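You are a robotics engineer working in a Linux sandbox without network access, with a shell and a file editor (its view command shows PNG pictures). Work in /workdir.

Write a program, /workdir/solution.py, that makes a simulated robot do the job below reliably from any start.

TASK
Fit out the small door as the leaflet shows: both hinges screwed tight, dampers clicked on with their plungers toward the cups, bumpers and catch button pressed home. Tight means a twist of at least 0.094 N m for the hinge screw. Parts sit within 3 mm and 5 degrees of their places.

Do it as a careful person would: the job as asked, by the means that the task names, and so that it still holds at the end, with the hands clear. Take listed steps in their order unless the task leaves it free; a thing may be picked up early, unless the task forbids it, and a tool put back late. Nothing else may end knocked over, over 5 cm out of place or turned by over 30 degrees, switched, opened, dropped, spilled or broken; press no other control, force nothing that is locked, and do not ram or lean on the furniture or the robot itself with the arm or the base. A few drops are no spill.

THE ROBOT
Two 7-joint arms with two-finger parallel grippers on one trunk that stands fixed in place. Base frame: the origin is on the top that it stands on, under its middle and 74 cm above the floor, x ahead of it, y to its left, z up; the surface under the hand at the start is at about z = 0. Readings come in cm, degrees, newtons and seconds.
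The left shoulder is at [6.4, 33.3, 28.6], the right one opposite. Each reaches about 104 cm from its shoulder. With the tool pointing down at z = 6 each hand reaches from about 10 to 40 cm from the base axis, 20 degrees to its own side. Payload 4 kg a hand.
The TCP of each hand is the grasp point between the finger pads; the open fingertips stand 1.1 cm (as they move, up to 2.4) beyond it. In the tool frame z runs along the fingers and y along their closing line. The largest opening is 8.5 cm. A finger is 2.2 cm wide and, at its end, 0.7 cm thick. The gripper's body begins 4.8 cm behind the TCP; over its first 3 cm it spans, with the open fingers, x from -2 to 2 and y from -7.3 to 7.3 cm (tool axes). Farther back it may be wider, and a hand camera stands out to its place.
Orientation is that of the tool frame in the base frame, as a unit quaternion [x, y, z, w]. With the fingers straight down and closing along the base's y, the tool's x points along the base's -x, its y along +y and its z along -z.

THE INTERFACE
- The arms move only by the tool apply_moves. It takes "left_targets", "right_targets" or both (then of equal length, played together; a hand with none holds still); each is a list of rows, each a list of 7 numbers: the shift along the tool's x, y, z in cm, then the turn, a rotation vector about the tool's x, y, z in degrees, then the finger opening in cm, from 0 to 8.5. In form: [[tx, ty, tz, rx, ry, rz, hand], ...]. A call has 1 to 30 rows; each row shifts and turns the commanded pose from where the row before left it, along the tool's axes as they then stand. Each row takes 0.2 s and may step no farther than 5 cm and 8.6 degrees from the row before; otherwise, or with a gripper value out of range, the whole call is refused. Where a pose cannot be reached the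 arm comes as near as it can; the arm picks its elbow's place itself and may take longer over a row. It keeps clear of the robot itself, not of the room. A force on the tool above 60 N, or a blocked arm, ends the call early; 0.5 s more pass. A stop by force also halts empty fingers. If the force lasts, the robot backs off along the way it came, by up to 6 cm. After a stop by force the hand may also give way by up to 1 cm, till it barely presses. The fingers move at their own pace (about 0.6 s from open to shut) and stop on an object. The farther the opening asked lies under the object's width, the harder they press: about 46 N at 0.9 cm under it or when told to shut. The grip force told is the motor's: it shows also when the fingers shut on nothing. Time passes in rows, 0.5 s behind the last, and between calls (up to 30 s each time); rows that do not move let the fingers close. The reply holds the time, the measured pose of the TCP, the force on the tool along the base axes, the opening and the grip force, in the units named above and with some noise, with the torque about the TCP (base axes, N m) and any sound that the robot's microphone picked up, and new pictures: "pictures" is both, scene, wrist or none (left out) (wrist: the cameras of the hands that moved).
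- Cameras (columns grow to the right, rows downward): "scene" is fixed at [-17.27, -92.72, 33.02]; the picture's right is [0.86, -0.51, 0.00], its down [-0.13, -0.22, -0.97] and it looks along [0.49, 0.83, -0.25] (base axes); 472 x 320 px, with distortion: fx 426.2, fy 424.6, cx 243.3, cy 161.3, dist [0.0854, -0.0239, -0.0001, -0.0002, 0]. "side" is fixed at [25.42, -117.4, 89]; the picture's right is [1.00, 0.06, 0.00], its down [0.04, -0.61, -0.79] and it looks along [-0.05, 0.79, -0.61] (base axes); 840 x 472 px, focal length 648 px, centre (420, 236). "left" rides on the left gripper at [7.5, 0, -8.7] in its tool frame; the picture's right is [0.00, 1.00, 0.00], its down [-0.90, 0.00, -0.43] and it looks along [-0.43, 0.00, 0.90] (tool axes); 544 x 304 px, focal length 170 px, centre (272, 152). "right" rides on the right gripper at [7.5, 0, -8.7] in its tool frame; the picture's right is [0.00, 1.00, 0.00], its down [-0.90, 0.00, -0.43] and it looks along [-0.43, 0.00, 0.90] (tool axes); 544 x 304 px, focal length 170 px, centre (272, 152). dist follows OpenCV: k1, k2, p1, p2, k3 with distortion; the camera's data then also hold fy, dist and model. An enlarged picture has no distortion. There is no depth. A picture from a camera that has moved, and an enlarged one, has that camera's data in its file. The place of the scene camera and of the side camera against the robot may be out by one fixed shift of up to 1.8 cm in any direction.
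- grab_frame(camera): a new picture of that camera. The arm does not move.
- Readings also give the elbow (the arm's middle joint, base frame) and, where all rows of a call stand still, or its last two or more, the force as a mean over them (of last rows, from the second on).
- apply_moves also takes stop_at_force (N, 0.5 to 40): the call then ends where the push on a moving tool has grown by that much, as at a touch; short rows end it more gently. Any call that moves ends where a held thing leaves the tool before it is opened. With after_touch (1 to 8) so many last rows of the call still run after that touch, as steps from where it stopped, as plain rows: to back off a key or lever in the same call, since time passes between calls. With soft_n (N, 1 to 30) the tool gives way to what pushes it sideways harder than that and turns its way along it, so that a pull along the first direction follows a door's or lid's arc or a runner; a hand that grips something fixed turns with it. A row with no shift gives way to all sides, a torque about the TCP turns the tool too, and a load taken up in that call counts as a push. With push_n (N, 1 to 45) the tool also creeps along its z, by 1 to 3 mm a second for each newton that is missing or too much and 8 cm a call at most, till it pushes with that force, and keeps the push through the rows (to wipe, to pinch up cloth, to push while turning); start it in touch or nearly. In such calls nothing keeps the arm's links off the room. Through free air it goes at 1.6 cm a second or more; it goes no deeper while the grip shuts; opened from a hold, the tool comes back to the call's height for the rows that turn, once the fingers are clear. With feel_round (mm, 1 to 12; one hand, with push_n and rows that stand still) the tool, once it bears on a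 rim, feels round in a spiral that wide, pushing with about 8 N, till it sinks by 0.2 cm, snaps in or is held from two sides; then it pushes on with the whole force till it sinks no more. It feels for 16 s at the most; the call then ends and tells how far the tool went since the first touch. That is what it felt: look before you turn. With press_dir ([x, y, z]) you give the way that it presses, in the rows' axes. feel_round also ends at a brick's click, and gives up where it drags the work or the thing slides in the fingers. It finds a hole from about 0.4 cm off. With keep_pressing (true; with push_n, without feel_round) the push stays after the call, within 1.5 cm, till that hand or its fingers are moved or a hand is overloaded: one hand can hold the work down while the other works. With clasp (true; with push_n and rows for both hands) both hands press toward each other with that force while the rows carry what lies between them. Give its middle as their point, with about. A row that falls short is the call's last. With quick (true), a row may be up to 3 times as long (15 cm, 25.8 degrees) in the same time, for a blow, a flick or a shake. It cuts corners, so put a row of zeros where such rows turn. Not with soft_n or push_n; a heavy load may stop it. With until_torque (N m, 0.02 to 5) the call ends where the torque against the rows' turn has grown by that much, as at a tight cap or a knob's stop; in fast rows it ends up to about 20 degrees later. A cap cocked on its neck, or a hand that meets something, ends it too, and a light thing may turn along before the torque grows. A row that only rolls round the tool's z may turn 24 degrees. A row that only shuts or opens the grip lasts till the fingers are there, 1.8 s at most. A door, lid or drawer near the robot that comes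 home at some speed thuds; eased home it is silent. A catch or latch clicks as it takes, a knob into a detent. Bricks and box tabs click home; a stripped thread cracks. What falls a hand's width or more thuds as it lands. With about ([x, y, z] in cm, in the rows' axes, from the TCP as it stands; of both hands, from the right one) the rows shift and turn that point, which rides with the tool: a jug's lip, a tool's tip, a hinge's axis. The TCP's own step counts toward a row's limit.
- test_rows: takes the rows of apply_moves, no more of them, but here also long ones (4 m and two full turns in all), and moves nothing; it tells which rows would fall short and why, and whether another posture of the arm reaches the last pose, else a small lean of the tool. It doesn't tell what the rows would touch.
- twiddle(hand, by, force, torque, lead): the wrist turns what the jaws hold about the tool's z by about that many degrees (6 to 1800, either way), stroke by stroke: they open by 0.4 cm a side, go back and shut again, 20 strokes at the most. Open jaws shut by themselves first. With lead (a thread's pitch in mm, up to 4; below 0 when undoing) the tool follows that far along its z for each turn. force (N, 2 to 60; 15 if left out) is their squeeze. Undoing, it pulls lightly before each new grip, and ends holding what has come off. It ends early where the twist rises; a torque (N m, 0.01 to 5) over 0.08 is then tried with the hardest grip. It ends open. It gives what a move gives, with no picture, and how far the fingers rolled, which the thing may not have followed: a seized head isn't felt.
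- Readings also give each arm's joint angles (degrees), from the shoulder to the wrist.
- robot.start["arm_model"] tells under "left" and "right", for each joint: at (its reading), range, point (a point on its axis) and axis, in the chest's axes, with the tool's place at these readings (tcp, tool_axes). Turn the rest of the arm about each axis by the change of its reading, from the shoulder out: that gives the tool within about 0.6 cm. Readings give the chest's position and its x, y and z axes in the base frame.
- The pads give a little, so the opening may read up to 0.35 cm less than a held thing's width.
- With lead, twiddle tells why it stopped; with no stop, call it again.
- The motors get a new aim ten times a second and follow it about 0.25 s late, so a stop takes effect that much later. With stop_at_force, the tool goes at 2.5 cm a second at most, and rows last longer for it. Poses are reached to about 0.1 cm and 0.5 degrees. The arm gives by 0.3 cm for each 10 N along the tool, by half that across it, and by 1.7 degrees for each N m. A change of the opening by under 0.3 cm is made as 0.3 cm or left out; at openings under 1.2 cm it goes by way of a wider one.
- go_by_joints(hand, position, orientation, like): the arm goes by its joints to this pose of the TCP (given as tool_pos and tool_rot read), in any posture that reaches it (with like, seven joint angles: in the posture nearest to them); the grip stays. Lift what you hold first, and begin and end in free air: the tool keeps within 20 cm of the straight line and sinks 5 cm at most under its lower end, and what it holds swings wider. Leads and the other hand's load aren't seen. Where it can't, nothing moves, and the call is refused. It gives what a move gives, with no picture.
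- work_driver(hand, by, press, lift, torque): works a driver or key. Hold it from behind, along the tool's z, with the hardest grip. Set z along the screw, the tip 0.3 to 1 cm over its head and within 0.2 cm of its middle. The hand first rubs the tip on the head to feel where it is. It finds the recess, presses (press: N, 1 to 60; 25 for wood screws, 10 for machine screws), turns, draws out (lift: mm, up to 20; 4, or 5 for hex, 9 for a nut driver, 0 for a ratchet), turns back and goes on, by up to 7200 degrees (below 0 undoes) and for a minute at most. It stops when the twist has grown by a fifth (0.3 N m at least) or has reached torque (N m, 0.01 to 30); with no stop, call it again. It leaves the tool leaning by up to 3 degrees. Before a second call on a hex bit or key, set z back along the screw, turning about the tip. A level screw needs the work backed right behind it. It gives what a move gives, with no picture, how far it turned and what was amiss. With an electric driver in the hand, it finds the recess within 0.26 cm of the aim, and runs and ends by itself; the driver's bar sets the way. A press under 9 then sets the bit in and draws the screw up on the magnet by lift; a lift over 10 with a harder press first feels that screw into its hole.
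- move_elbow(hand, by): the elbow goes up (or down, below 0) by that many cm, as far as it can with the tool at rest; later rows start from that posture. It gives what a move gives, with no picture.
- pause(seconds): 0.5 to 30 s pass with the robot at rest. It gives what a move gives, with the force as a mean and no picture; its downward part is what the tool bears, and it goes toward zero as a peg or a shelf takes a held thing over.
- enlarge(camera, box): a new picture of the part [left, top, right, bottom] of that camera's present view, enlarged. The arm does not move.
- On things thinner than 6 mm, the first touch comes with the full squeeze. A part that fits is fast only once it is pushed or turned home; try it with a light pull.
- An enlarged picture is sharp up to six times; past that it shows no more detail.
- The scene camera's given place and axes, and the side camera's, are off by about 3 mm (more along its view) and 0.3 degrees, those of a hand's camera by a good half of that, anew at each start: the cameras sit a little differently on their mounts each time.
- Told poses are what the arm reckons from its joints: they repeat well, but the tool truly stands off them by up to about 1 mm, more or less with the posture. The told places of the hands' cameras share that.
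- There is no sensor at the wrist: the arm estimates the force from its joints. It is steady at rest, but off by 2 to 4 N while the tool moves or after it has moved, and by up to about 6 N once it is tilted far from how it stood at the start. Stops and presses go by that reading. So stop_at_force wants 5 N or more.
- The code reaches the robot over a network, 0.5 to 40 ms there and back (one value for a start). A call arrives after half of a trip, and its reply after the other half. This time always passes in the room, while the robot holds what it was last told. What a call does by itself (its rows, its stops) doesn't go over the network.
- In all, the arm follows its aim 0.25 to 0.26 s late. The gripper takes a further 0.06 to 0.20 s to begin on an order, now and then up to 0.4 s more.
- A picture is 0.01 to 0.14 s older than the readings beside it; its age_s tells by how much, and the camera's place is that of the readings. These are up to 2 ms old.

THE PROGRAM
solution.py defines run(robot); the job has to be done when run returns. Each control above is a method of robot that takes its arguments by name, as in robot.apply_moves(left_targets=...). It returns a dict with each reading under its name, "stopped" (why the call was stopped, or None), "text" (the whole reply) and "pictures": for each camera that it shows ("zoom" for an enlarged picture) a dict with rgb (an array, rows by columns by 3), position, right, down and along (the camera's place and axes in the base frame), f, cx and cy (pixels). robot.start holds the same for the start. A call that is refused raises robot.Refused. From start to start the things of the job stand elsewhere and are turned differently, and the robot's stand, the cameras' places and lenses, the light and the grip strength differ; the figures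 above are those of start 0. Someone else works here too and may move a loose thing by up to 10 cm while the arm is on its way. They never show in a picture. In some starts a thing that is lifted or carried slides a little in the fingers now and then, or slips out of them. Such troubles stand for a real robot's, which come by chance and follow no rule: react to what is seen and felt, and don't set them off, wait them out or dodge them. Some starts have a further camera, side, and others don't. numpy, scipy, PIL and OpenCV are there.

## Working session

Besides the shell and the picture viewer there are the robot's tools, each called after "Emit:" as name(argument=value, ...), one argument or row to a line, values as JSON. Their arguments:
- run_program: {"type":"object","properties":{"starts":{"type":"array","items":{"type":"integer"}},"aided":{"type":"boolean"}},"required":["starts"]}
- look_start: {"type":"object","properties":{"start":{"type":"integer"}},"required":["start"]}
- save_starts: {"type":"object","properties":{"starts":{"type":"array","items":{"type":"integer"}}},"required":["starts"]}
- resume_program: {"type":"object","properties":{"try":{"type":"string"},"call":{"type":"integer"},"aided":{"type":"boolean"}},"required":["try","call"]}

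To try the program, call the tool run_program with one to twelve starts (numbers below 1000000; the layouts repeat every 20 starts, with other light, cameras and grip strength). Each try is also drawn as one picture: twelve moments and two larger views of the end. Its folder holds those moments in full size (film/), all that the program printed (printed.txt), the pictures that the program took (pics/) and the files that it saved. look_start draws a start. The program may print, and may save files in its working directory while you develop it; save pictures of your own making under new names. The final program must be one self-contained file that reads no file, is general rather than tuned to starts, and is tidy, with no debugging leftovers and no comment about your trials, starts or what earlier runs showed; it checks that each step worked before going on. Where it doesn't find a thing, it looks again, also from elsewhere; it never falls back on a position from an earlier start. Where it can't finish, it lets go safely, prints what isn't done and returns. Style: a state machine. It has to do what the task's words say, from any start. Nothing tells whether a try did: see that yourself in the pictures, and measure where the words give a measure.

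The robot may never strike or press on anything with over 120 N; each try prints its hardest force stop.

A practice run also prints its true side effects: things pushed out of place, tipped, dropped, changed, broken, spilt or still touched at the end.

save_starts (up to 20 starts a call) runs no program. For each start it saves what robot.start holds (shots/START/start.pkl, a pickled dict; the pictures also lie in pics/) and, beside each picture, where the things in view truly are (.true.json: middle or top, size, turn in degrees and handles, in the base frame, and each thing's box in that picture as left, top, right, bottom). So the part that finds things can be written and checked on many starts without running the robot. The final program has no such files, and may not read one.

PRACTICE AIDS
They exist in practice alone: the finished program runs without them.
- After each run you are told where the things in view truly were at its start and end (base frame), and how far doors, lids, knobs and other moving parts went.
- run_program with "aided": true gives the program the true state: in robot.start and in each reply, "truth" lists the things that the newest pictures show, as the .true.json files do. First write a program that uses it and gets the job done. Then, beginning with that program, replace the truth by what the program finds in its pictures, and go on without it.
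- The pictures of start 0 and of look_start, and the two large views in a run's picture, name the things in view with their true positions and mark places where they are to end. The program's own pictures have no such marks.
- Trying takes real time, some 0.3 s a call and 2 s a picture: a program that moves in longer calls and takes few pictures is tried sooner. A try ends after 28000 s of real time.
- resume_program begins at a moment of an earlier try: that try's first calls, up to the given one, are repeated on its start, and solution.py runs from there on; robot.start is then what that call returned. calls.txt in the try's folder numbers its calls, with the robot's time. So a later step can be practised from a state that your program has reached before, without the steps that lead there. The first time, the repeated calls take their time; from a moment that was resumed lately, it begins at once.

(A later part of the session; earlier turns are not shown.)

```bash
cd /workdir; cat src/k_handle.py src/j_track.py src/f_fit.py
```

```text
# ----------------------------------------------------------------------------- handling things

class Handler(Finder):
    """Picks things up, passes them from hand to hand and puts them down."""

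    def seatings(self, hand, grasp, seats, ground):
        """The tool poses (each with a cost) that bring a thing in a grasp to one of some seats, best first."""
        poses = [seat @ grasp.tool for seat in seats]
        spares = hand.access(poses, grasp.opening, ground)
        options = [(2.0 * max(0.0, 0.8 - spare) + hand.view_cost(hover(pose), seat.pos[None] + 0.3 * UP)
                    + 0.02 * hand.effort(hand.goal, pose), pose)
                   for seat, pose, spare in zip(seats, poses, spares) if spare > 0.1]
        return sorted(options, key=lambda option: option[0])

    def offers(self, taker, thing, grasp, seats):
        """Yields the grasps by which a hand can take a thing over from a grasp and bring it to one of some seats."""
        for side in (-1, 1):
            offer = thing.offered(side * grasp.tool.rot[:, 1])
            if self.seatings(taker, offer, seats, DOOR_TOP):
                yield offer

    def rated(self, thing, grasps):
        """The grasps that a hand can take (cost, hand, grasp), best first."""
        grasps = [grasp for grasp in grasps if thing.pose.at(grasp.tips)[:, 2].min() > thing.ground + 0.02]
        options, marks = [], thing.pose.at(0.8 * thing.solid.middles)
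        for hand, opening in product(self.hands, {grasp.opening for grasp in grasps}):
            some = [grasp for grasp in grasps if grasp.opening == opening]
            poses = [thing.pose @ grasp.tool for grasp in some]
            for grasp, pose, spare in zip(some, poses, hand.access(poses, opening, thing.ground, [thing])):
                if spare > TOUCHING:
                    cost = 5.0 * grasp.use + grasp.cost + 16.0 * max(0.0, 0.3 - spare) + 0.5 * max(0.0, 1.5 - spare)
                    cost += 0.03 * np.linalg.norm(lean_and_yaw(pose.rot)[0]) + 0.02 * np.linalg.norm(pose.pos - hand.kin.shoulder)
                    cost += hand.view_cost(hover(pose), marks) + 0.2 * max(0.0, -hand.side * pose.pos[1] - 22.0)
                    cost += sum(4.0 * (hand is who and np.linalg.norm(to_vector(rot.T @ pose.rot)) < 25.0)
                                for who, rot in thing.tried)
                    options.append((cost, hand, grasp))
        return sorted(options, key=lambda option: option[0])

    def ways_to_take(self, thing, seats):
        """Yields the ways (cost, hand, grasp) that bring a thing nearer to one of some seats, best first."""
        def useful(hand, grasp):
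            if grasp.use == PASS:
                return any(self.offers(hand.other, thing, grasp, seats))
            return self.seatings(hand, grasp, seats, DOOR_TOP)

        def sift(options):
            return (way for way in sorted(options, key=lambda way: way[0]) if way[2].use == MOVE or useful(*way[1:]))

        options = self.rated(thing, thing.grasps())
        yield from sift(way for way in options if way[0] < 16.0)
        yield from sift([way for way in options if way[0] >= 16.0] + self.rated(thing, thing.awkward_grasps()))
        yield from ((cost + 20.0, hand, grasp.serving(MOVE)) for cost, hand, grasp in options)

    def pick(self, hand, thing, grasp):
        """Takes a thing up."""
        thing.tried.append((hand, (thing.pose @ grasp.tool).rot))
        self.use(hand).grip(grasp.opening)
        hand.go(hover(thing.pose @ grasp.tool).raised(thing.standoff))
        if thing.refit(hand.look(thing.pose.at(thing.solid.corners), 0.9), self.room) < thing.likeness:
            raise Lost(thing, thing.middle, "is not where it was")
        self.come_down(hand, thing, grasp)
        width = hand.grip(0.0)
        if not max(0.2, grasp.width - 0.7) < width < grasp.width + 0.6:
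            hand.grip(grasp.opening)
            raise Lost(thing, thing.middle, "did not come between the fingers")
        if isinstance(thing, Part) and abs(width - grasp.width) > 0.2:
            grasp.use, grasp.width = MOVE, width
        grasp.tool = thing.pose.inverse() @ hand.pose.shifted(hand.goal.rot[:, 1] * hand.pose.local(thing.pose.at(grasp.point))[1])
        hand.held, hand.grasp = thing, grasp
        self.room.forget(thing)
        hand.line(hand.goal.raised(thing.lift), 0.3 * thing.lift, stop_at_force=25.0)
        hand.check_load()

    def come_down(self, hand, thing, grasp):
        """Brings the open fingers round a thing. Next to a wall they come down
        a little away from it, and where they must nearly touch the ground they feel for it."""
        pose = thing.pose @ grasp.tool
        shifts = [np.zeros(3)] + [0.45 * unit(np.cross(UP, side * pose.rot[:, 1])) for side in (-1, 1)]
        shifts += [side * 0.15 * unit(pose.rot[:, 1] * (1, 1, 0)) for side in (-1, 1)]
        spares = hand.access([pose.shifted(shift) for shift in shifts], grasp.opening, thing.ground, [thing])
        aside = pose.shifted(shifts[np.argmax(spares) if 0.0 < np.max(spares) - 0.1 > spares[0] < 0.4 else 0])
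        low = thing.pose.at(grasp.tips)[:, 2].min() - thing.ground < 0.15
        if thing.standoff:
            hand.move(hover(aside), 1.0)
        hand.move(aside.raised(1.0))
        hand.move(aside.raised(0.5), 0.25)
        short = hand.feel(aside, 0.3 if low else 0.0, firm=0.26)
        if short is not None and short > 0.3:
            raise Failed(f"the fingers can't get down to the {thing.name}")
        hand.line(Pose(np.r_[pose.pos[:2], hand.goal.pos[2]], pose.rot), 0.12, stop_at_force=7.0)

    def let_go(self, hand):
        """Opens the fingers and takes the hand up."""
        lift = hand.held.lift
        hand.grip(hand.grasp.opening)
        hand.held = hand.grasp = None
        hand.move(hand.goal.raised(lift))

    def set_down(self, hand, seats):
        """Puts the load down on the door's free middle, turned so that it can be taken better."""
        thing, door = hand.held, self.things["door"].pose
        height = thing.pose.pos[2] - thing.pose.at(thing.whole.corners)[:, 2].min()
        spots = [door.at((x, y, height)) for x, y in product((-7.0, 0.0, 7.0), (-1.0, 4.0))]
        spots = [spot for spot in spots if all(np.linalg.norm(spot - other.pose.pos) > 5.0 for other in self.room.loose)]
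        rests = [Pose(spot, rot_z(yaw) @ thing.pose.rot) for spot in spots for yaw in range(0, 360, 30)]
        options = self.seatings(hand, hand.grasp, rests, DOOR_TOP)
        options.sort(key=lambda option: option[0] + 0.1 * np.linalg.norm(option[1].pos[:2] - (33.0, 0.0)))

        def laid(pose):
            twin = copy(thing)
            twin.pose, twin.ground, twin.tried = pose @ hand.grasp.tool.inverse(), DOOR_TOP, []
            return twin

        def helps(pose):
            return next(self.ways_to_take(laid(pose), seats), (99.0,))[0] < 10.0

        poses = [pose for _, pose in options[:24]]
        for pose in chain(filter(helps, poses), poses):
            if hand.travel(pose.raised(1.5)):
                hand.check_load()
                hand.move(pose.raised(0.6), 0.3)
                hand.feel(pose, 0.8)
                thing = laid(pose)
                self.let_go(hand)
                return thing
        raise Stuck(f"there is no room to put the {thing.name} down")

    def meetings(self, giver, seats):
        """Yields the ways to pass a part over, best first: the giver's pose, the taker's
        pose for a first look and for taking it, and the taker's grasp."""
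        taker, offers = giver.other, list(self.offers(giver.other, giver.held, giver.grasp, seats))
        rots = [rot_z(yaw) @ rot_y(tilt) @ rot_z(roll) for yaw in range(0, 360, 30)
                for tilt in (35.0, 50.0, 65.0, 90.0) for roll in range(0, 360, 30)]
        rots = [rot for rot in rots if (rot @ giver.grasp.tool.rot)[2, 2] < 0.1 and rot[1, 2] * taker.side > -0.1]
        options = []
        for x, y, z in product((26.0, 33.0), (-8.0, 4.0), (11.0, 20.0)):
            parts = [Pose((x, y, z), rot) for rot in rots]
            gives = [part @ giver.grasp.tool for part in parts]
            for offer in offers:
                takes = [part @ offer.tool for part in parts]
                costs = giver.strain(gives) + taker.strain(takes) + taker.strain([take.backed(4.0) for take in takes])
                options += [(cost + 0.1 * z + 0.03 * giver.effort(giver.goal, give), give, take, offer)
                            for cost, give, take in zip(costs, gives, takes) if cost < 50.0]
        for _, give, take, offer in sorted(options, key=lambda option: option[0])[:300]:
            boxes = giver.outline([give], giver.gap, giver.load)[0]
            aside = take.backed(3.0).shifted(4.5 * take.rot[:, 1] * np.sign(take.rot[:, 1] @ give.rot[:, 2] + 1e-6))
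            if (giver.spare([give, give.backed(4.0)], alone=True).min() > 1.5
                    and taker.spare([take, take.backed(4.0), aside], offer.opening, alone=True).min() > 1.5
                    and gaps(taker.outline([take.backed(3.0)], offer.opening, None)[0], boxes, 3.0).min() > 1.5):
                yield give, aside, take, offer

    def pass_over(self, giver, seats):
        """Passes a part that is held from below to the other hand, which takes it from above."""
        taker, part = giver.other, giver.held
        for give, aside, take, offer in islice(self.meetings(giver, seats), 12):
            self.use(giver)
            taker.grip(offer.opening)
            if giver.travel(give) and taker.travel(aside):
                break
        else:
            raise Stuck("the hands find no place to meet")
        guess = giver.pose @ giver.load.pose
        views = [taker.look(guess.pos, 2.0)]
        taker.move(take.backed(3.0), 1.5)
        views.append(taker.look(guess.pos, 2.0))
        giver.reply = taker.reply
        giver.check_load()
        seen, score = fit_offered(part, guess, views, Body(fingers(round(giver.gap, 1)), giver.pose))
        if score < FAINT:
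            raise Failed(f"the {part.name} is not where the {giver.name} hand should hold it")
        take = seen @ offer.tool
        taker.move(take.backed(0.9))
        taker.feel(take, 0.0, take.rot[:, 2])
        if abs(taker.grip(0.0) - offer.width) > 0.2:
            taker.grip(offer.opening)
            taker.move(taker.goal.backed(3.0))
            raise Failed(f"the {taker.name} hand missed the {part.name}")
        giver.grip(giver.grasp.opening + 0.3)
        taker.held, taker.grasp, giver.held, giver.grasp = part, offer, None, None
        giver.move(giver.goal.backed(4.0), 1.0)
        giver.park()


# ----------------------------------------------------------------------------- keeping track of loose things

LARGE_STOCK = Counter({"hinge": 2, "damper": 2})
SMALL_STOCK = Counter({SCREW.name: 4, BUMPER.name: 2, BUTTON.name: 1})


class Finder(Bench):
    """Finds the loose things, and finds them again when they are not where they were."""

    def known(self, name):
        return [thing for thing in self.room.loose if thing.name == name]

    def lacking(self, stock):
        """How many things of a stock are neither fitted nor in a hand nor known to lie somewhere."""
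        counted = Counter(thing.name for thing in self.room.loose + [hand.held for hand in self.hands if hand.held])
        return sum(max(0, count - counted[name] - len(self.room.named(f"fitted {name}"))) for name, count in stock.items())

    def under(self, point):
        return np.r_[point[:2], ground_at(point, self.room.grounds)]

    def closer(self, point, distance, margin, lean, unlike=None):
        """A close view of a point by whichever hand can get one."""
        hand = self.nearest_hand(point)
        return (hand.look_at(point, distance, margin, lean, unlike)
                or hand.other.look_at(point, distance, margin, lean, unlike))

    def inspect(self, point, stock):
        """Takes note of the thing of a stock that rests near a point, if there is one."""
        identify, distance, margin = (identify_large, 24.0, 6.5) if stock is LARGE_STOCK else (identify_small, 21.0, 2.6)
        first = self.closer(point + 0.4 * UP, distance, margin, 10.0)
        second = first and self.closer(point + 0.4 * UP, distance, margin, 45.0, first)
        thing = first and identify([view for view in (first, second) if view], point, self.room)
        if thing:
            self.room.loose[:] = [other for other in self.room.loose if np.linalg.norm(other.pose.pos - thing.pose.pos) > 0.7]
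            self.room.loose.append(thing)

    def strays(self, view, middle, stock):
        """The points in a view where an unknown thing of a stock may rest, the likeliest first."""
        room, scale = self.room, view.scale(middle)
        least, usual, most = (1.5, 12.0, 80.0) if stock is LARGE_STOCK else (0.2, 1.3, 7.0)
        found = blobs(view, unlike_ground(view, scale, room.grounds, room.fittings + room.loose), scale, room.grounds)
        found.sort(key=lambda blob: 0.03 * np.linalg.norm(blob[0] - middle) - min(1.0, blob[1] / usual))
        return [point for point, area in found if least < area < most and np.linalg.norm(point - middle) < 20.0]

    def sweep(self, place, stock, blanks):
        """Looks down on a place and inspects what shows there; what has twice been a blank is left out."""
        view, earlier = self.nearest_hand(place).look_at(place, 35.0, 17.0, density=16.0), len(blanks)

        def fresh(point):
            repeats = [k for k, blank in enumerate(blanks) if np.linalg.norm(point - blank) < 1.0]
            return len(repeats) < 2 and all(k < earlier for k in repeats)

        while view and (lacking := self.lacking(stock)):
            point = next(filter(fresh, self.strays(view, place, stock)), None)
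            if point is None:
                return
            self.inspect(point, stock)
            if self.lacking(stock) >= lacking:
                blanks.append(point)

    def find(self, stock, near):
        """Looks for what is lacking of a stock, first round a place and then all over the table."""
        places = [self.under(near + (x, y, 0.0)) for x in range(-48, 49, 12) for y in range(-112, 113, 14)]
        places = [place for place in places if 6.0 < place[0] < 54.0 and abs(place[1] + 6.0) < 60.0]
        places.sort(key=lambda place: -np.linalg.norm(place - near))
        blanks = []
        while self.lacking(stock):
            if not places:
                raise Failed(f"{self.lacking(stock)} of the parts ({', '.join(stock)}) not found")
            self.sweep(places.pop(), stock, blanks)

    def find_door_again(self, hand):
        door = self.things["door"].pose
        known = [body for body in self.room.fittings if body not in self.room.named("fitted")]
        for lean in (0.0, 20.0):
            view = hand.look_at(door.pos, 42.0, 26.0, lean, density=10.0)
            pose = view and fit_door(view, door, known)
            if pose:
                return self.place_door(pose)
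        raise Failed("the door is not to be found")


# ----------------------------------------------------------------------------- fitting shapes to pictures

def ramp(values, low, high):
    """-1 at low and beyond, 1 at high and beyond."""
    return np.clip((2.0 * values - low - high) / (high - low), -1.0, 1.0).astype(np.float32)


def blur(image, sigma):
    return cv2.GaussianBlur(image, (0, 0), max(sigma, 0.3))


def match(plan, evidence, solid, poses, band=0.0):
    """Slides a shape's outline over a plan of evidence (1: thing, -1: no thing, 0: unknown), for
    each of some poses. Gives (evidence inside less that in a band round it, in cm2, pose), best first."""
    found = []
    for pose in poses:
        inside = np.float32(plan.cover(Body(solid, pose).blocks))
        pattern = 2.0 * inside - cv2.dilate(inside, disc(band / plan.step)) if band else inside
        left, top, width, tall = cv2.boundingRect(np.uint8(pattern != 0))
        if width:
            scores = cv2.filter2D(evidence, -1, pattern[top:top + tall, left:left + width],
                                  borderType=cv2.BORDER_CONSTANT)
            _, score, _, (column, row) = cv2.minMaxLoc(scores)
            shift = plan.step * np.array([column - width // 2 - left, row - tall // 2 - top, 0.0])
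            found.append((score * plan.step ** 2, pose.shifted(shift)))
    return sorted(found, key=lambda entry: -entry[0])


class Sight:
    """A view for a fit: what is evidence of the thing in it, and which bodies may hide the thing."""

    def __init__(self, view, evidence=None, hiders=(), edge_weight=1.0):
        self.view, self.hiders, self.edge_weight = view, [*view.hand, *hiders], edge_weight
        self.faint = 0.04 if evidence is None else 0.1      # the contrast at which an edge counts half
        self.layers = np.dstack([view.tones[..., :2], view.tones[..., 0] * 0.0 if evidence is None else evidence])

    def probe(self, solid, pose, reach, pitch):
        """The shape's edge points, the directions across them, and how much the
        picture looks like an edge when each is shifted across, by pitch after pitch up to reach."""
        view, eye = self.view, self.view.camera.pos
        points, tangents, across, side = solid.edges(pose.local(eye))
        world, outward = pose.at(points), across @ pose.rot.T
        pixels = view.pixels(world)
        seen = np.all((pixels > 2) & (pixels < np.array(view.rgb.shape[1::-1]) - 3), axis=1)
        for body in self.hiders:
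            for offset in (-0.05, 0.05):
                seen &= ~body.hides(eye, world + offset * outward)
        shifts = pitch * np.arange(-int(reach / pitch) - 1, int(reach / pitch) + 2)
        table = np.full((len(points), len(shifts)), 0.25, np.float32)      # what a hidden edge counts
        if not seen.any():
            return points, outward, table
        world, pixels = world[seen], pixels[seen]
        normal = (view.pixels(world + 0.01 * outward[seen]) - pixels) / 0.01
        along = (view.pixels(world + 0.01 * tangents[seen] @ pose.rot.T) - pixels) / 0.01
        lines = pixels[:, None] + normal[:, None] * shifts[:, None]
        profiles = sum(cv2.remap(self.layers, np.float32(lines + s * solid.step * along[:, None]), None,
                                 cv2.INTER_LINEAR, borderMode=cv2.BORDER_REPLICATE) for s in (-0.4, -0.13, 0.13, 0.4)) / 4
        sigma = max(0.9 / view.scale(world[0]), 0.018) / pitch
        slopes = 2.5 * sigma * ndimage.gaussian_filter1d(profiles[..., :2], sigma, axis=1, order=1)
        strength = slopes[..., 0] ** 2 + slopes[..., 1] ** 2
        peak = ndimage.maximum_filter1d(strength, 2 * int(2.5 * sigma) + 1, axis=1)
        edge = (strength / (peak + 1e-9)) ** 2 * strength / (strength + self.faint ** 2)
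        wide = max(sigma, 0.05 / pitch, 0.2 * reach / pitch)
        step = -1.25 * wide * ndimage.gaussian_filter1d(profiles[..., 2], wide, axis=1, order=1)
        table[seen] = self.edge_weight * edge + side[seen, None] * step
        return points, outward, table


def fit(solid, place, spread, sights, pull=0.0):
    """The pose place(x) at which a shape's edges lie best on those in the pictures, and how well they do.
    Each x is sought within its spread round 0, to which it is drawn by pull."""
    spread, chance = np.array(spread, float), np.random.default_rng(0)
    x, score = np.zeros(len(spread)), 0.0
    for share in (1.0, 0.4, 0.2, 0.08):
        pose = place(x)
        moved = [place(x + 0.01 * share * spread * one) for one in np.eye(len(x))]
        sweep = np.sqrt(sum(np.max(np.sum((m.at(solid.corners) - pose.at(solid.corners)) ** 2, 1)) for m in moved)) / 0.01
        pitch = max(0.7 / max(sight.view.scale(pose.pos) for sight in sights), 0.012, sweep / 70)
        reach = sweep + 8 * pitch
        points, outward, table = (np.vstack(column) for column in
                                  zip(*(sight.probe(solid, pose, reach, pitch) for sight in sights)))
        if np.count_nonzero(np.ptp(table, axis=1)) < 8:
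            return pose, 0.0
        gains = np.array([np.sum((m.at(points) - pose.at(points)) * outward, 1) for m in moved]) / (0.01 * pitch)
        middle, rows = table.shape[1] // 2, table.shape[1] * np.arange(len(points))
        best, width = np.zeros(len(x)), np.full(len(x), 0.55)
        for count in (150 * len(x), 200, 150, 100):
            smooth = ndimage.gaussian_filter1d(table, max(0.5, 0.12 * np.median(np.abs(gains.T) @ width)), axis=1).ravel()
            trials = np.clip(best + width * chance.standard_normal((count, len(x))), -1.0, 1.0)
            trials[0] = best
            where = np.clip(trials @ gains + middle, 0, 2 * middle - 1.001)
            index, part = where.astype(int) + rows, where % 1.0
            scores = np.mean(smooth[index] * (1 - part) + smooth[index + 1] * part, axis=1)
            order = np.argsort(pull * np.sum((x / spread + share * trials) ** 2, 1) - scores)
            best, width, score = trials[order[:3]].mean(0), 0.3 * width + 0.5 * trials[order[:12]].std(0), scores[order[0]]
        x = x + share * spread * best
    return place(x), float(score)


CLEAR, FAINT = 0.26, 0.09      # the clarity from which on a large and a small shape are taken to be there


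def clarity(solid, pose, sights):
    """How much more the pictures look like edges at a shape's visible edges than beside them."""
    table = np.vstack([sight.probe(solid, pose, 0.35, 0.015)[2] for sight in sights])
    table = ndimage.maximum_filter1d(table[np.ptp(table, axis=1) > 0], 5, axis=1)
    return float(table[:, table.shape[1] // 2].mean() - table.mean()) if len(table) > 15 else 0.0


def slide(pose):
    """Poses shifted by x[0], x[1] and turned by x[2] on the level."""
    return lambda x: pose.nudged((x[0], x[1], 0.0), (0.0, 0.0, x[2]))


def fit_held(solid, grasp, views, spread, touch=None):
    """The tool's pose in the frame of a thing that it holds, and how well that fits the views. The thing
    may have shifted and turned between the pads; at the tool pose touch, its lowest point lay on the door."""
    hold = grasp.tool.inverse()
    pivot = hold.at(grasp.point)

    def place(x):
        rot = from_vector(x[3:])
        pose = Pose(pivot + x[:3] + rot @ (hold.pos - pivot), rot @ hold.rot)
        if touch is not None:
            pose = pose.shifted((DOOR_TOP - (touch @ pose).at(solid.corners)[:, 2].min()) * UP @ touch.rot)
        return pose

    sights = [Sight(view.of_load()) for view in views]
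    pose, _ = fit(solid, place, spread, sights, 0.01)
    return pose.inverse(), clarity(solid, pose, sights)
```

```bash
cd /workdir; cat src/i_room.py src/h_things.py
```

```text
# ----------------------------------------------------------------------------- keeping clear

TABLE = Solid([(span(150.0), span(150.0), (-10.0, 0.0))], step=100.0)
UNKNOWN = Solid([((12.0, 80.0), span(80.0), (0.0, 27.0))], step=100.0)
COLUMN = Solid([(span(4.8), span(2.0), (0.0, 33.0)), (span(2.0), span(4.8), (0.0, 33.0))], step=100.0)
POLE = Solid([(span(4.5), span(4.5), (0.0, 90.0)), (span(6.6), span(6.6), (0.0, 6.0))], step=100.0)
DRIVER_ZONE = Solid([(span(2.15), span(2.15), (-13.4, 0.0)), (span(3.8), span(0.5), (-12.3, -11.3)),
                     (span(1.0), span(1.0), (-15.6, -13.4))], step=100.0)
HAND_DRIVER_ZONE = Solid([(span(1.8), span(1.8), (-12.6, 0.2))], step=100.0)
DRIVER_IN_HAND = Solid([(span(2.1), span(2.1), (-13.4, 0.0)), (span(4.3), span(0.6), (-12.5, -11.0)),
                        (span(0.9), span(0.9), (-17.0, -13.4)), (span(0.3), span(0.3), (-DRIVER_LENGTH, -17.0))], step=100.0)
WRIST = Solid([(span(a * radius), span(b * radius), zs) for radius, zs in ((4.1, (-10.5, -7.0)), (4.6, (-35.0, -10.5)))
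               for a, b in ((1.0, 0.41), (0.41, 1.0), (0.74, 0.74))]
              + [((3.8, 10.4), span(2.2), (-12.5, -8.1)), ((4.6, 7.5), span(4.6), (-21.0, -14.0))], step=100.0)
TOUCHING = -0.12          # the room to spare where a pad just touches something


def boxes_of(bodies):
    """The middles, axes and half sizes of the boxes round the blocks of some bodies."""
    return (np.vstack([body.pose.at(body.solid.middles) for body in bodies]),
            np.vstack([[body.pose.rot] * len(body.solid.middles) for body in bodies]),
            np.vstack([body.solid.halves for body in bodies]))


def limbs(starts, ends, radius):
    """Boxes round the links of an arm."""
    along = unit(ends - starts)
    side = unit(np.cross(along, (0.01, 0.0, 1.0)))
    halves = np.full(starts.shape, radius)
    halves[:, 0] += np.linalg.norm(ends - starts, axis=1) / 2
    return (starts + ends) / 2, np.stack([along, side, np.cross(along, side)], axis=2), halves


def gaps(ours, theirs, enough):
    """For each of our boxes, the gap to the nearest of theirs, exact only where it is less than enough."""
    offset = theirs[0][None] - ours[0][:, None]
    outside = np.abs(np.einsum("nmi,mij->nmj", offset, theirs[1])) - theirs[2]
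    near, other = np.nonzero(outside.max(2) - np.linalg.norm(ours[2], axis=1)[:, None] < enough)
    a, b = ours[1][near].transpose(0, 2, 1), theirs[1][other].transpose(0, 2, 1)
    axes = np.concatenate([a, b, unit(np.cross(a[:, :, None], b[:, None] + 1e-4).reshape(-1, 9, 3))], axis=1)
    apart = (np.abs(axes @ offset[near, other, :, None]) - np.abs(axes @ ours[1][near]) @ ours[2][near, :, None]
             - np.abs(axes @ theirs[1][other]) @ theirs[2][other, :, None])
    least = np.full(len(ours[0]), float(enough))
    np.minimum.at(least, near, apart.max(axis=(1, 2), initial=-np.inf))
    return least


class Room:
    """What is known of the things on the table."""

    def __init__(self, shoulders):
        self.fixed = [Body(TABLE, Pose(np.zeros(3))), Body(POLE, Pose(np.zeros(3)))]
        self.fixed += [Body(COLUMN, Pose(np.r_[at[:2], 0.0], rot_z(yaw))) for at in shoulders for yaw in (0, 45)]
        self.things = {}
        self.loose = []

    def named(self, *beginnings):
        return [body for name, body in self.things.items() if name.startswith(beginnings)]

    @property
    def grounds(self):
        return self.named("door", "screw board", "hinge board")

    @property
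    def fittings(self):
        """All but the grounds and the loose things."""
        return self.fixed[1:] + [body for body in self.things.values() if body not in self.grounds]

    def forget(self, thing):
        self.loose[:] = [other for other in self.loose if other is not thing]
        for name in [name for name, other in self.things.items() if other is thing]:
            del self.things[name]

    def bodies(self, but=()):
        return [body for body in self.fixed + list(self.things.values()) + self.loose if body not in but]


def hover(pose):
    """Where the tool waits, and looks, before it comes down to a pose."""
    return pose.backed(2.0).raised(1.3)


class Hand(Arm):
    """An arm that plans its ways round the things in the room, and uses its camera."""

    def __init__(self, robot, name):
        super().__init__(robot, name)
        self.eye = Eye(self)
        self.room = self.other = self.held = self.grasp = None
        self.trail = []       # the poses that it last came by
        self.side = np.sign(self.kin.shoulder[1])
        self.home = Pose([26.0, 56.0 * self.side, 33.0], aim(180.0 + 45.0 * self.side))
        self.hub = Pose([32.0, 14.0 * self.side, 36.0], aim(180.0))

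    @property
    def load(self):
        """What the hand holds, in the tool frame."""
        return self.held and Body(self.held.whole, self.grasp.tool.inverse())

    def check_load(self):
        if self.held and self.gap < max(0.2, self.grasp.width - 0.8):
            thing, self.held, self.grasp = self.held, None, None
            raise Lost(thing, self.pose.pos, "slipped out of the fingers")

    def outline(self, poses, gap, load):
        """The boxes round the hand, its load and its forearm at some poses, and the gap each should keep."""
        pos, rot = np.array([pose.pos for pose in poses]), np.array([pose.rot for pose in poses])
        own = [Body(fingers(round(gap, 1)), Pose(np.zeros(3))), Body(WRIST, Pose(np.zeros(3)))]
        middles, axes, halves = boxes_of(own + ([load] if load else []))
        _, wrist, elbow = self.kin.posture(poses)
        hand = (pos[:, None] + middles @ rot.transpose(0, 2, 1), rot[:, None] @ axes, np.tile(halves, (len(pos), 1, 1)))
        boxes = [np.concatenate([part, limb[:, None]], axis=1) for part, limb in zip(hand, limbs(wrist, elbow, 4.6))]
        margins = np.r_[0.02 + 0.035 * np.abs(2.4 - middles[:, 2]), 1.5]
        return [part.reshape(-1, *part.shape[2:]) for part in boxes], margins

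    def spare(self, poses, gap=None, load=None, but=(), alone=False):
        """How much room the hand has to spare at each of some poses, up to 2 cm; if alone,
        once the other hand is parked."""
        other = self.other
        elbow = other.kin.posture([other.home])[2] if alone else other.reading("elbow")[None]
        things = [boxes_of(self.room.bodies(but)), limbs(other.kin.shoulder[None], elbow, 5.0),
                  other.outline([other.home if alone else other.goal], other.gap, other.load)[0]]
        boxes, margins = self.outline(poses, self.opening if gap is None else gap, load)
        least = gaps(boxes, [np.concatenate(column) for column in zip(*things)], 4.0)
        return np.minimum((least.reshape(len(poses), -1) - margins).min(1), 2.0)

    def access(self, poses, gap, ground, but=()):
        """The room to spare beside the hand as it comes down to each of some poses over a ground
        of some height; -1 where it can't."""
        spare = np.full(len(poses), -1.0)
        under = [body for body in [self.room.fixed[0]] + self.room.grounds if body.pose.pos[2] < ground + 0.1]
        fine = np.nonzero(self.kin.reaches(poses) & self.kin.reaches([hover(pose) for pose in poses]))[0]
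        if len(fine):
            fine = fine[self.spare([poses[k].raised(0.2) for k in fine], gap, None, but, True) > TOUCHING]
        if len(fine):
            path = [step for k in fine for step in (poses[k], poses[k].raised(1.0), hover(poses[k]))]
            spare[fine] = self.spare(path, gap, None, [*but, *under], True).reshape(-1, 3).min(1)
        return spare

    def view_cost(self, pose, points):
        """How badly the camera sees some points from a tool pose."""
        eye = pose.at(CAMERA.pos)
        hidden = np.any([body.hides(eye, points) for body in self.room.fittings + self.room.grounds], axis=0).mean()
        return 6.0 * hidden + 0.06 * max(0.0, np.linalg.norm(swing(UP, eye - points.mean(0))) - 30.0)

    def strain(self, poses):
        """How near to their limits some poses take the joints; 100 where they are out of easy reach."""
        joints = self.kin.posture(poses)[0]
        strain = np.sum((joints[..., 3:] / (141.0, 163.0, 110.0, 163.0)) ** 4, axis=-1) + [[0.0], [0.5]]
        return np.where(self.kin.reaches(poses), np.where(self.kin.easy(joints), strain, 100.0).min(0), 100.0)

    def effort(self, a, b):
        return np.linalg.norm(b.pos - a.pos) / 4.0 + np.linalg.norm(to_vector(b.rot @ a.rot.T)) / 8.0

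    def leg(self, a, b, joints, flipped, spares, loose):
        """The poses from a to b (none where both are high enough to go by the joints) and the joints
        at the end; None where the way is barred. It needs some room to spare at each end, and
        unless loose, the elbow has to stay up."""
        long_load = self.load is not None and self.load.solid is DRIVER_IN_HAND
        if min(a.pos[2], b.pos[2]) > 29.0 and not long_load:
            postures = self.kin.posture([b])[0][:, 0][::-1 if flipped else 1]
            easy = postures[self.kin.easy(postures)]
            if self.kin.reaches([b])[0] and (easy[0, 5] * joints[5] > 0.0 or min(a.pos[2], b.pos[2]) > 35.0):
                return [], easy[0]
        leg = None if flipped else self.kin.lead(joints, a, b, loose)
        if leg is None or (abs(leg[1][2]) > max(40.0, abs(joints[2]) + 10.0) and not (long_load or loose)):
            return None
        close = [pose for p, q in zip([a] + leg[0], leg[0]) for pose in between(p, q, 0, 2.0, 4.0)]
        away = np.linalg.norm([[pose.pos - end.pos for end in (a, b)] for pose in close], axis=2)
        wanted = np.where(away < 9.0, spares, np.maximum(spares, 0.3)).min(1)
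        return leg if np.all(self.spare(close, max(self.opening, self.gap), self.load) > wanted) else None

    def way_to(self, goal, loose):
        """The legs (poses, joints at the end, end) that lead to a goal through free air, or None."""
        nodes = [self.goal, goal, self.hub]
        for end in nodes[:2]:
            upright = aim(lean_and_yaw(end.rot)[1])
            nodes += [Pose(np.r_[end.pos[:2], height], upright) for height in (20.0, 31.0, 44.0)]
            nodes += [end.raised(5.0), end.raised(13.0), end.backed(9.0).raised(1.0),
                      end.raised(max(30.0 - end.pos[2], 2.0))]
        nodes += self.trail * loose + [end.raised(max(36.0 - end.pos[2], 3.0)) for end in nodes[:2]]
        wanted = np.full(len(nodes), 0.2 if loose else 0.8)
        wanted[:2] = np.minimum(self.spare(nodes[:2], max(self.opening, self.gap), self.load) - 0.15, wanted[:2])
        queue, done, count = [(0.0, 0, 0.0, 0, 0, [], self.joints)], set(), 0
        while queue and wanted[1] > TOUCHING - 0.3:
            _, _, cost, last, index, legs, joints = heapq.heappop(queue)
            if index in done:
                continue
            if index != last:
                leg = self.leg(nodes[last], nodes[index], joints, index == len(nodes) - 1, wanted[[last, index]], loose)
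                if leg is None or (index == 1 and not self.kin.comfortable(leg[1])):
                    continue
                legs, joints = legs + [(*leg, nodes[index])], leg[1]
            if index == 1:
                return legs
            done.add(index)
            for k in set(range(len(nodes))) - done:
                total, count = cost + 2.0 + self.effort(nodes[index], nodes[k]), count + 1
                heapq.heappush(queue, (total + self.effort(nodes[k], goal), count, total, index, k, legs, joints))
        return None

    def travel(self, goal, loose=False):
        """Goes to a goal; tells whether there was a way."""
        if self.effort(self.goal, goal) < 0.2:
            return self.line(goal)
        self.raise_elbow()
        legs = self.way_to(goal, loose)
        if legs:
            self.trail = (self.trail + [self.goal] + [end for _, _, end in legs[:-1]])[-5:]
        for by_rows, stage in groupby(legs or [], key=lambda leg: bool(leg[0])):
            stage = list(stage)
            poses = [pose for leg in stage for pose in leg[0]]
            if not by_rows:
                _, joints, end = stage[-1]
                arrived = self.swing_to(end, joints) or (
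                    self.swing_to(self.hub, self.kin.posture([self.hub])[0][0, 0]) and self.swing_to(end, joints))
                self.check_load()
                if not arrived:
                    return False
            elif not self.would_reach(poses):
                return False
            elif not (self.fly(poses) or (self.off(poses[-1])[0] < 2.0 and self.line(poses[-1]))):
                self.check_load()
                raise Stuck(f"the {self.name} arm was held up on its way")
        return legs is not None

    def go(self, goal):
        if not (self.travel(goal) or self.travel(goal, True)):
            raise Stuck(f"the {self.name} arm finds no way")

    def move(self, goal, stride=0.5):
        """A short straight move close to things."""
        if not self.line(goal, stride, stop_at_force=12.0):
            raise Failed(f"the {self.name} hand met something")

    def park(self):
        if self.off(self.home)[0] > 2.0:
            self.go(self.home)

    def stations(self, point, distance, lean=0.0, unlike=None):
        """Poses to see a point from, best first. The line of sight should lean so much from
        the vertical, and differ from that of an earlier view."""
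        poses = [Eye.station(point, distance + more, aim(yaw, pitch), above) for yaw in range(0, 360, 30)
                 for pitch, above in ((0, 22), (0, 5), (-20, 22), (-45, 22), (20, 22), (20, 5)) for more in (0, 7, 16)]
        poses = [pose for pose, fine in zip(poses, self.kin.reaches(poses)) if fine]
        poses = [pose for pose, spare in zip(poses, self.spare(poses) if poses else ()) if spare > 1.0]
        around = point + np.vstack([ring(0.0, 0.0, 0.0, 0.7, 6)[0], 0.5 * UP])
        hiders = self.room.fittings + self.room.grounds
        options = []
        for pose, strain in zip(poses, self.strain(poses) if poses else ()):
            eye = pose.at(CAMERA.pos)
            line = unit(eye - point)
            cost = 3.0 * strain + 0.5 * self.effort(self.goal, pose) + 0.4 * abs(np.degrees(np.arccos(line[2])) - lean)
            cost += 0.9 * (np.linalg.norm(eye - point) - distance) + 1.5 * max(0.0, 10.0 - pose.pos[0])
            cost += 8.0 * np.any([body.hides(eye, around) for body in hiders], axis=0).sum()
            if unlike is not None:
                cost += 0.8 * max(0.0, 50.0 - np.linalg.norm(swing(line, unit(unlike.camera.pos - point))))
            options.append((cost, pose))
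        return [pose for cost, pose in sorted(options, key=lambda option: option[0]) if cost < 60.0]

    def look(self, points, margin=0.0, density=0.0):
        self.rest()
        return self.eye.look(points, margin, density)

    def peek(self, pose, points, heights):
        """Goes to a place above a pose from where neither hand nor load hides some points."""
        poses = [pose.raised(height).shifted(aside * level(way)) for height in heights
                 for aside, way in [(0.0, 0), *product((1.2, 2.5, 4.0, 6.0), range(0, 360, 45))]]
        own = [Body(fingers(round(self.gap, 1)), Pose(np.zeros(3)))] + ([self.load] if self.held else [])
        costs = 3.0 * np.maximum(0.6 - self.spare(poses, self.gap, self.load), 0.0) + 9.0 * ~self.kin.reaches(poses)
        for k, station in enumerate(poses):
            hidden = [body.hides(CAMERA.pos, station.local(points)) for body in own]
            hidden += [body.hides(station.at(CAMERA.pos), points) for body in self.room.fittings]
            costs[k] += 6.0 * np.any(hidden, axis=0).mean() + 0.1 * np.linalg.norm(station.pos - pose.pos)
        if not any(self.travel(poses[k], loose) for loose in (False, True) for k in np.argsort(costs)[:6]):
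            raise Stuck(f"the {self.name} arm finds no place to look from")

    def look_at(self, point, distance, margin, lean=0.0, unlike=None, density=0.0):
        """Goes where a point can be seen well, and looks; None where there is no such place."""
        self.other.park()
        for station in self.stations(np.asarray(point, float), distance, lean, unlike)[:8]:
            if self.travel(station):
                return self.look(point, margin, density)
        return None


# ----------------------------------------------------------------------------- the things to be handled

FIT, PASS, MOVE = range(3)      # a grasp serves to fit a thing, to pass it to the other hand, or only to move it

PITCHES = (0, -10, 10, -20, 20, -30, 30, -40, 40, -50, 50)
OFFSETS = (0.0, -0.45, 0.45, -0.85, 0.85)


class Grasp:
    """A way to hold a thing: the tool's pose in the thing's frame and the width between the pads.
    A point of the thing lies between the pads, x off their middle and depth behind their tips."""

    def __init__(self, rot, point, x, depth, width, slack):
        self.tool = Pose(point - rot @ [x, 0.0, fingertip(width) - depth], rot)
        self.point, self.width, self.opening = np.array(point, float), width, round(width + slack, 2)
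        self.use, self.cost, self.failures = FIT, 0.6 * abs(x), 0

    @property
    def tips(self):
        return self.tool.at(corners(span(PAD), (0.0,), (fingertip(self.width),)))

    def serving(self, use, cost=0.0):
        self.use, self.cost = use, self.cost + cost
        return self


class Loose(Body):
    """A thing that rests on a ground of some height. The hand looks at it from its standoff
    before it takes it, knows it where it fits with its likeness, and frees it by its lift."""

    standoff, likeness, lift = 3.0, 0.45, 2.5

    def __init__(self, name, solid, pose, ground):
        super().__init__(solid, pose)
        self.name, self.whole, self.ground, self.tried = name, solid, ground, []

    @property
    def middle(self):
        return self.pose.at(self.solid.middles[0])

    def awkward_grasps(self):
        return ()


def from_above(edge):
    """The tool's axes in a thing's frame for a grasp from its top, with the pads' edges along a direction."""
    edge = unit(np.r_[edge[:2], 0.0])
    return np.column_stack([edge, np.cross(-UP, edge), -UP])


class Large(Loose):
    """A hinge or a damper, which may lie askew. It is sought within its reach, where its least area shows."""

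    def __init__(self, pose, room):
        super().__init__(type(self).__name__.lower(), self.shape, pose, 0.0)
        self.ground = ground_at(self.middle, room.grounds)

    @classmethod
    def lying(cls, ground, *rots):
        return [Pose((ground - (cls.shape.corners @ rot[2]).min()) * UP, rot) for rot in rots]

    @staticmethod
    def sight(sight, point):
        return sight

    def fit(self, sights, spread):
        """Moves it to where some pictures show it, and tells how clearly they do."""
        guess, middle = self.pose, self.solid.corners.mean(0)

        def place(x):
            rot = rot_z(x[3]) @ guess.rot @ rot_y(x[4]) @ rot_x(x[5])
            return Pose(guess.at(middle) + x[:3] - rot @ middle, rot)

        self.pose, _ = fit(self.solid, place, spread, sights, 0.01)
        return clarity(self.solid, self.pose, sights)

    def refit(self, view, room):
        point = np.r_[self.middle[:2], self.ground]
        return self.fit([self.sight(sight_of(view, point, room, self), point)], (0.5, 0.5, 0.1, 4.0, 1.0, 1.0))


class Hinge(Large):
    shape, reach, least_area, likeness, askew = HINGE, 9.0, 5.0, 0.25, 1.0

    @classmethod
    def rests(cls, ground):
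        sunk = [Pose((ground + 0.2) * UP, rot_y(3.0))] * (ground > 0.0)
        return cls.lying(ground, rot_y(-4.0), rot_y(16.0)) + sunk

    def grasps(self):
        for yaw, pitch, along, x in product((0, 180), PITCHES[:9], (3.6, 4.6), (0.0, 0.5)):
            yield Grasp(aim(yaw, pitch), (along, 0.0, 0.95), x * np.sign(pitch), 0.6, 1.5, 1.8).serving(FIT, along - 3.6)


class Damper(Large):
    shape, reach, least_area, likeness, askew = DAMPER, 5.0, 1.0, 0.25, 0.1

    @staticmethod
    def sight(sight, point):
        return Sight(sight.view, black(sight.view, point), sight.hiders)

    @classmethod
    def rests(cls, ground):
        on_rail = [Pose((RAIL_TOP + 1.3) * UP)] * (ground == BOARD_TOP)
        return cls.lying(ground, *(rot_x(roll) for roll in (0, 90, 180, 270))) + on_rail

    def grasps(self):
        """The grasps across its sides and, where it has fallen over, across its ends."""
        for yaw, pitch in product((0, 180), PITCHES[:9]):
            yield Grasp(aim(yaw, pitch), (0.0, 0.0, -0.5), 0.01 * pitch, 0.45, 2.2, 1.2)
        for yaw, roll in product((90, -90), range(90, 271, 15)):
            yield Grasp(rot_x(roll) @ aim(yaw), (0.6, 0.0, -0.6), 0.0, 0.4, 4.4, 1.2).serving(PASS)

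    def offered(self, edge):
        return Grasp(from_above(edge), (0.0, 0.0, -0.5), 0.0, 0.45, 2.2, 1.2)


class Driver(Loose):
    """The electric screwdriver. It is held so that its bar does not hide the bit from the camera."""

    standoff, lift = 4.0, 9.5

    def __init__(self, pose):
        super().__init__("screwdriver", DRIVER_ZONE, pose, 0.0)
        self.whole = DRIVER_IN_HAND

    def grasps(self):
        for yaw in (90.0, -90.0):
            yield Grasp(aim(yaw), (0.0, 0.0, -2.3), 0.0, fingertip(4.2), 4.2, 2.0)

    def refit(self, view, room):
        self.pose, score = fit_driver(view, self.pose)
        return score


class Part(Loose):
    """A screw, bumper or button, tilted so far from upright."""

    standoff, lift = 0.0, 2.0

    def __init__(self, peg, pose, tilt, ground):
        super().__init__(peg.name, peg.solid if tilt else peg.cap, pose, ground)
        self.peg, self.whole, self.tilt = peg, peg.solid, tilt

    def fit(self, sight, reach, angle):
        """Moves it to where a picture shows it, and tells how well it fits there."""
        self.pose, score = fit(self.solid, slide(self.pose), (reach, reach, angle if self.tilt % 180 else 0.1), [sight])
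        return score

    def refit(self, view, room):
        return self.fit(sight_of(view, np.r_[self.pose.pos[:2], self.ground], room, self), 0.45, 12.0)

    def grasps(self):
        """The grasps across its head or its stem."""
        peg, inward, lies = self.peg, self.pose.rot.T, self.tilt % 180
        along = heading(self.pose.rot[:, 2]) if lies else self.pose.yaw
        for yaw, pitch, x in product(range(0, 360, 180 if lies else 20), PITCHES + (-60,), OFFSETS):
            rot = inward @ aim(along + yaw, pitch)
            head = Grasp(rot, (0.0, 0.0, 0.0), x, 0.36 if lies and peg is BUTTON else 0.25, 2.0 * peg.radius, 0.9)
            upright = rot[2, 2] < -0.7 and head.tips[:, 2].min() + peg.tip > 0.7
            stem_hidden = 0.07 * max(0.0, -pitch)
            yield head.serving(FIT, 2.0 * (1.0 + rot[2, 2]) + stem_hidden) if upright else head.serving(MOVE)
            stem = Grasp(rot, (0.0, 0.0, 0.28 - peg.tip), x, 0.28, STEM, 1.0)
            if self.tilt == 180.0 and stem.tips[:, 2].max() < -peg.head / 2 - 0.22:
                yield stem.serving(PASS)
        if 75.0 < self.tilt < 100.0:
            point = np.array([0.0, 0.0, 0.3 - peg.tip])
            depth = min(0.4, self.pose.at(point)[2] - self.ground - 0.03)
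            for yaw, side in ((0.0, -1.0), (180.0, 1.0)):
                x = side * (PAD - (0.42 if peg is SCREW else 0.3))
                yield Grasp(inward @ aim(along + yaw), point, x, depth, STEM, 1.0).serving(PASS, -0.5 * side)

    def awkward_grasps(self):
        """Grasps from any side, on whatever comes between the pads, for a part in a tight corner."""
        points = self.pose.at(self.solid.points)
        middle = self.pose.pos if self.tilt % 180 == 0 else points.mean(0)
        for yaw, pitch, roll in product(range(0, 360, 15), PITCHES + (-5, 5, -15, 15), (0, -8, 8)):
            rot = aim(yaw, pitch) @ rot_x(roll)
            local = (points - middle) @ rot
            reach = np.ptp(local[:, 1]) / 2 + 0.4 + PAD_THICKNESS
            for x in OFFSETS + (-1.15, 1.15):
                lowest = middle[2] - x * rot[2, 0] - PAD * abs(rot[2, 0]) - reach * abs(rot[2, 1])
                depth = (self.ground + 0.06 - lowest) / rot[2, 2]
                inside = np.minimum(PAD - np.abs(local[:, 0] + x), depth - local[:, 2])
                held, near = local[inside > 0.17], local[inside > -0.1]
                if len(held) > 8 and np.ptp(held[:, 1]) > max(0.45, np.ptp(near[:, 1]) - 0.2):
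                    ends = [held[side * held[:, 1] > (side * held[:, 1]).max() - 0.05].mean(0) for side in (-1, 1)]
                    skew = np.linalg.norm(swing(ends[1] - ends[0], (0.0, 1.0, 0.0)))
                    point, width = middle + rot[:, 1] * (ends[0][1] + ends[1][1]) / 2, np.ptp(held[:, 1])
                    grasp = Grasp(self.pose.rot.T @ rot, self.pose.local(point), x, depth, width, 0.7 + -width % 0.25)
                    yield grasp.serving(MOVE, 2.0 + 0.1 * abs(roll) + 0.1 * skew)

    def offered(self, edge):
        return Grasp(from_above(edge), (0.0, 0.0, 0.0), 0.0, 0.22, 2.0 * self.peg.radius, 0.8)
```

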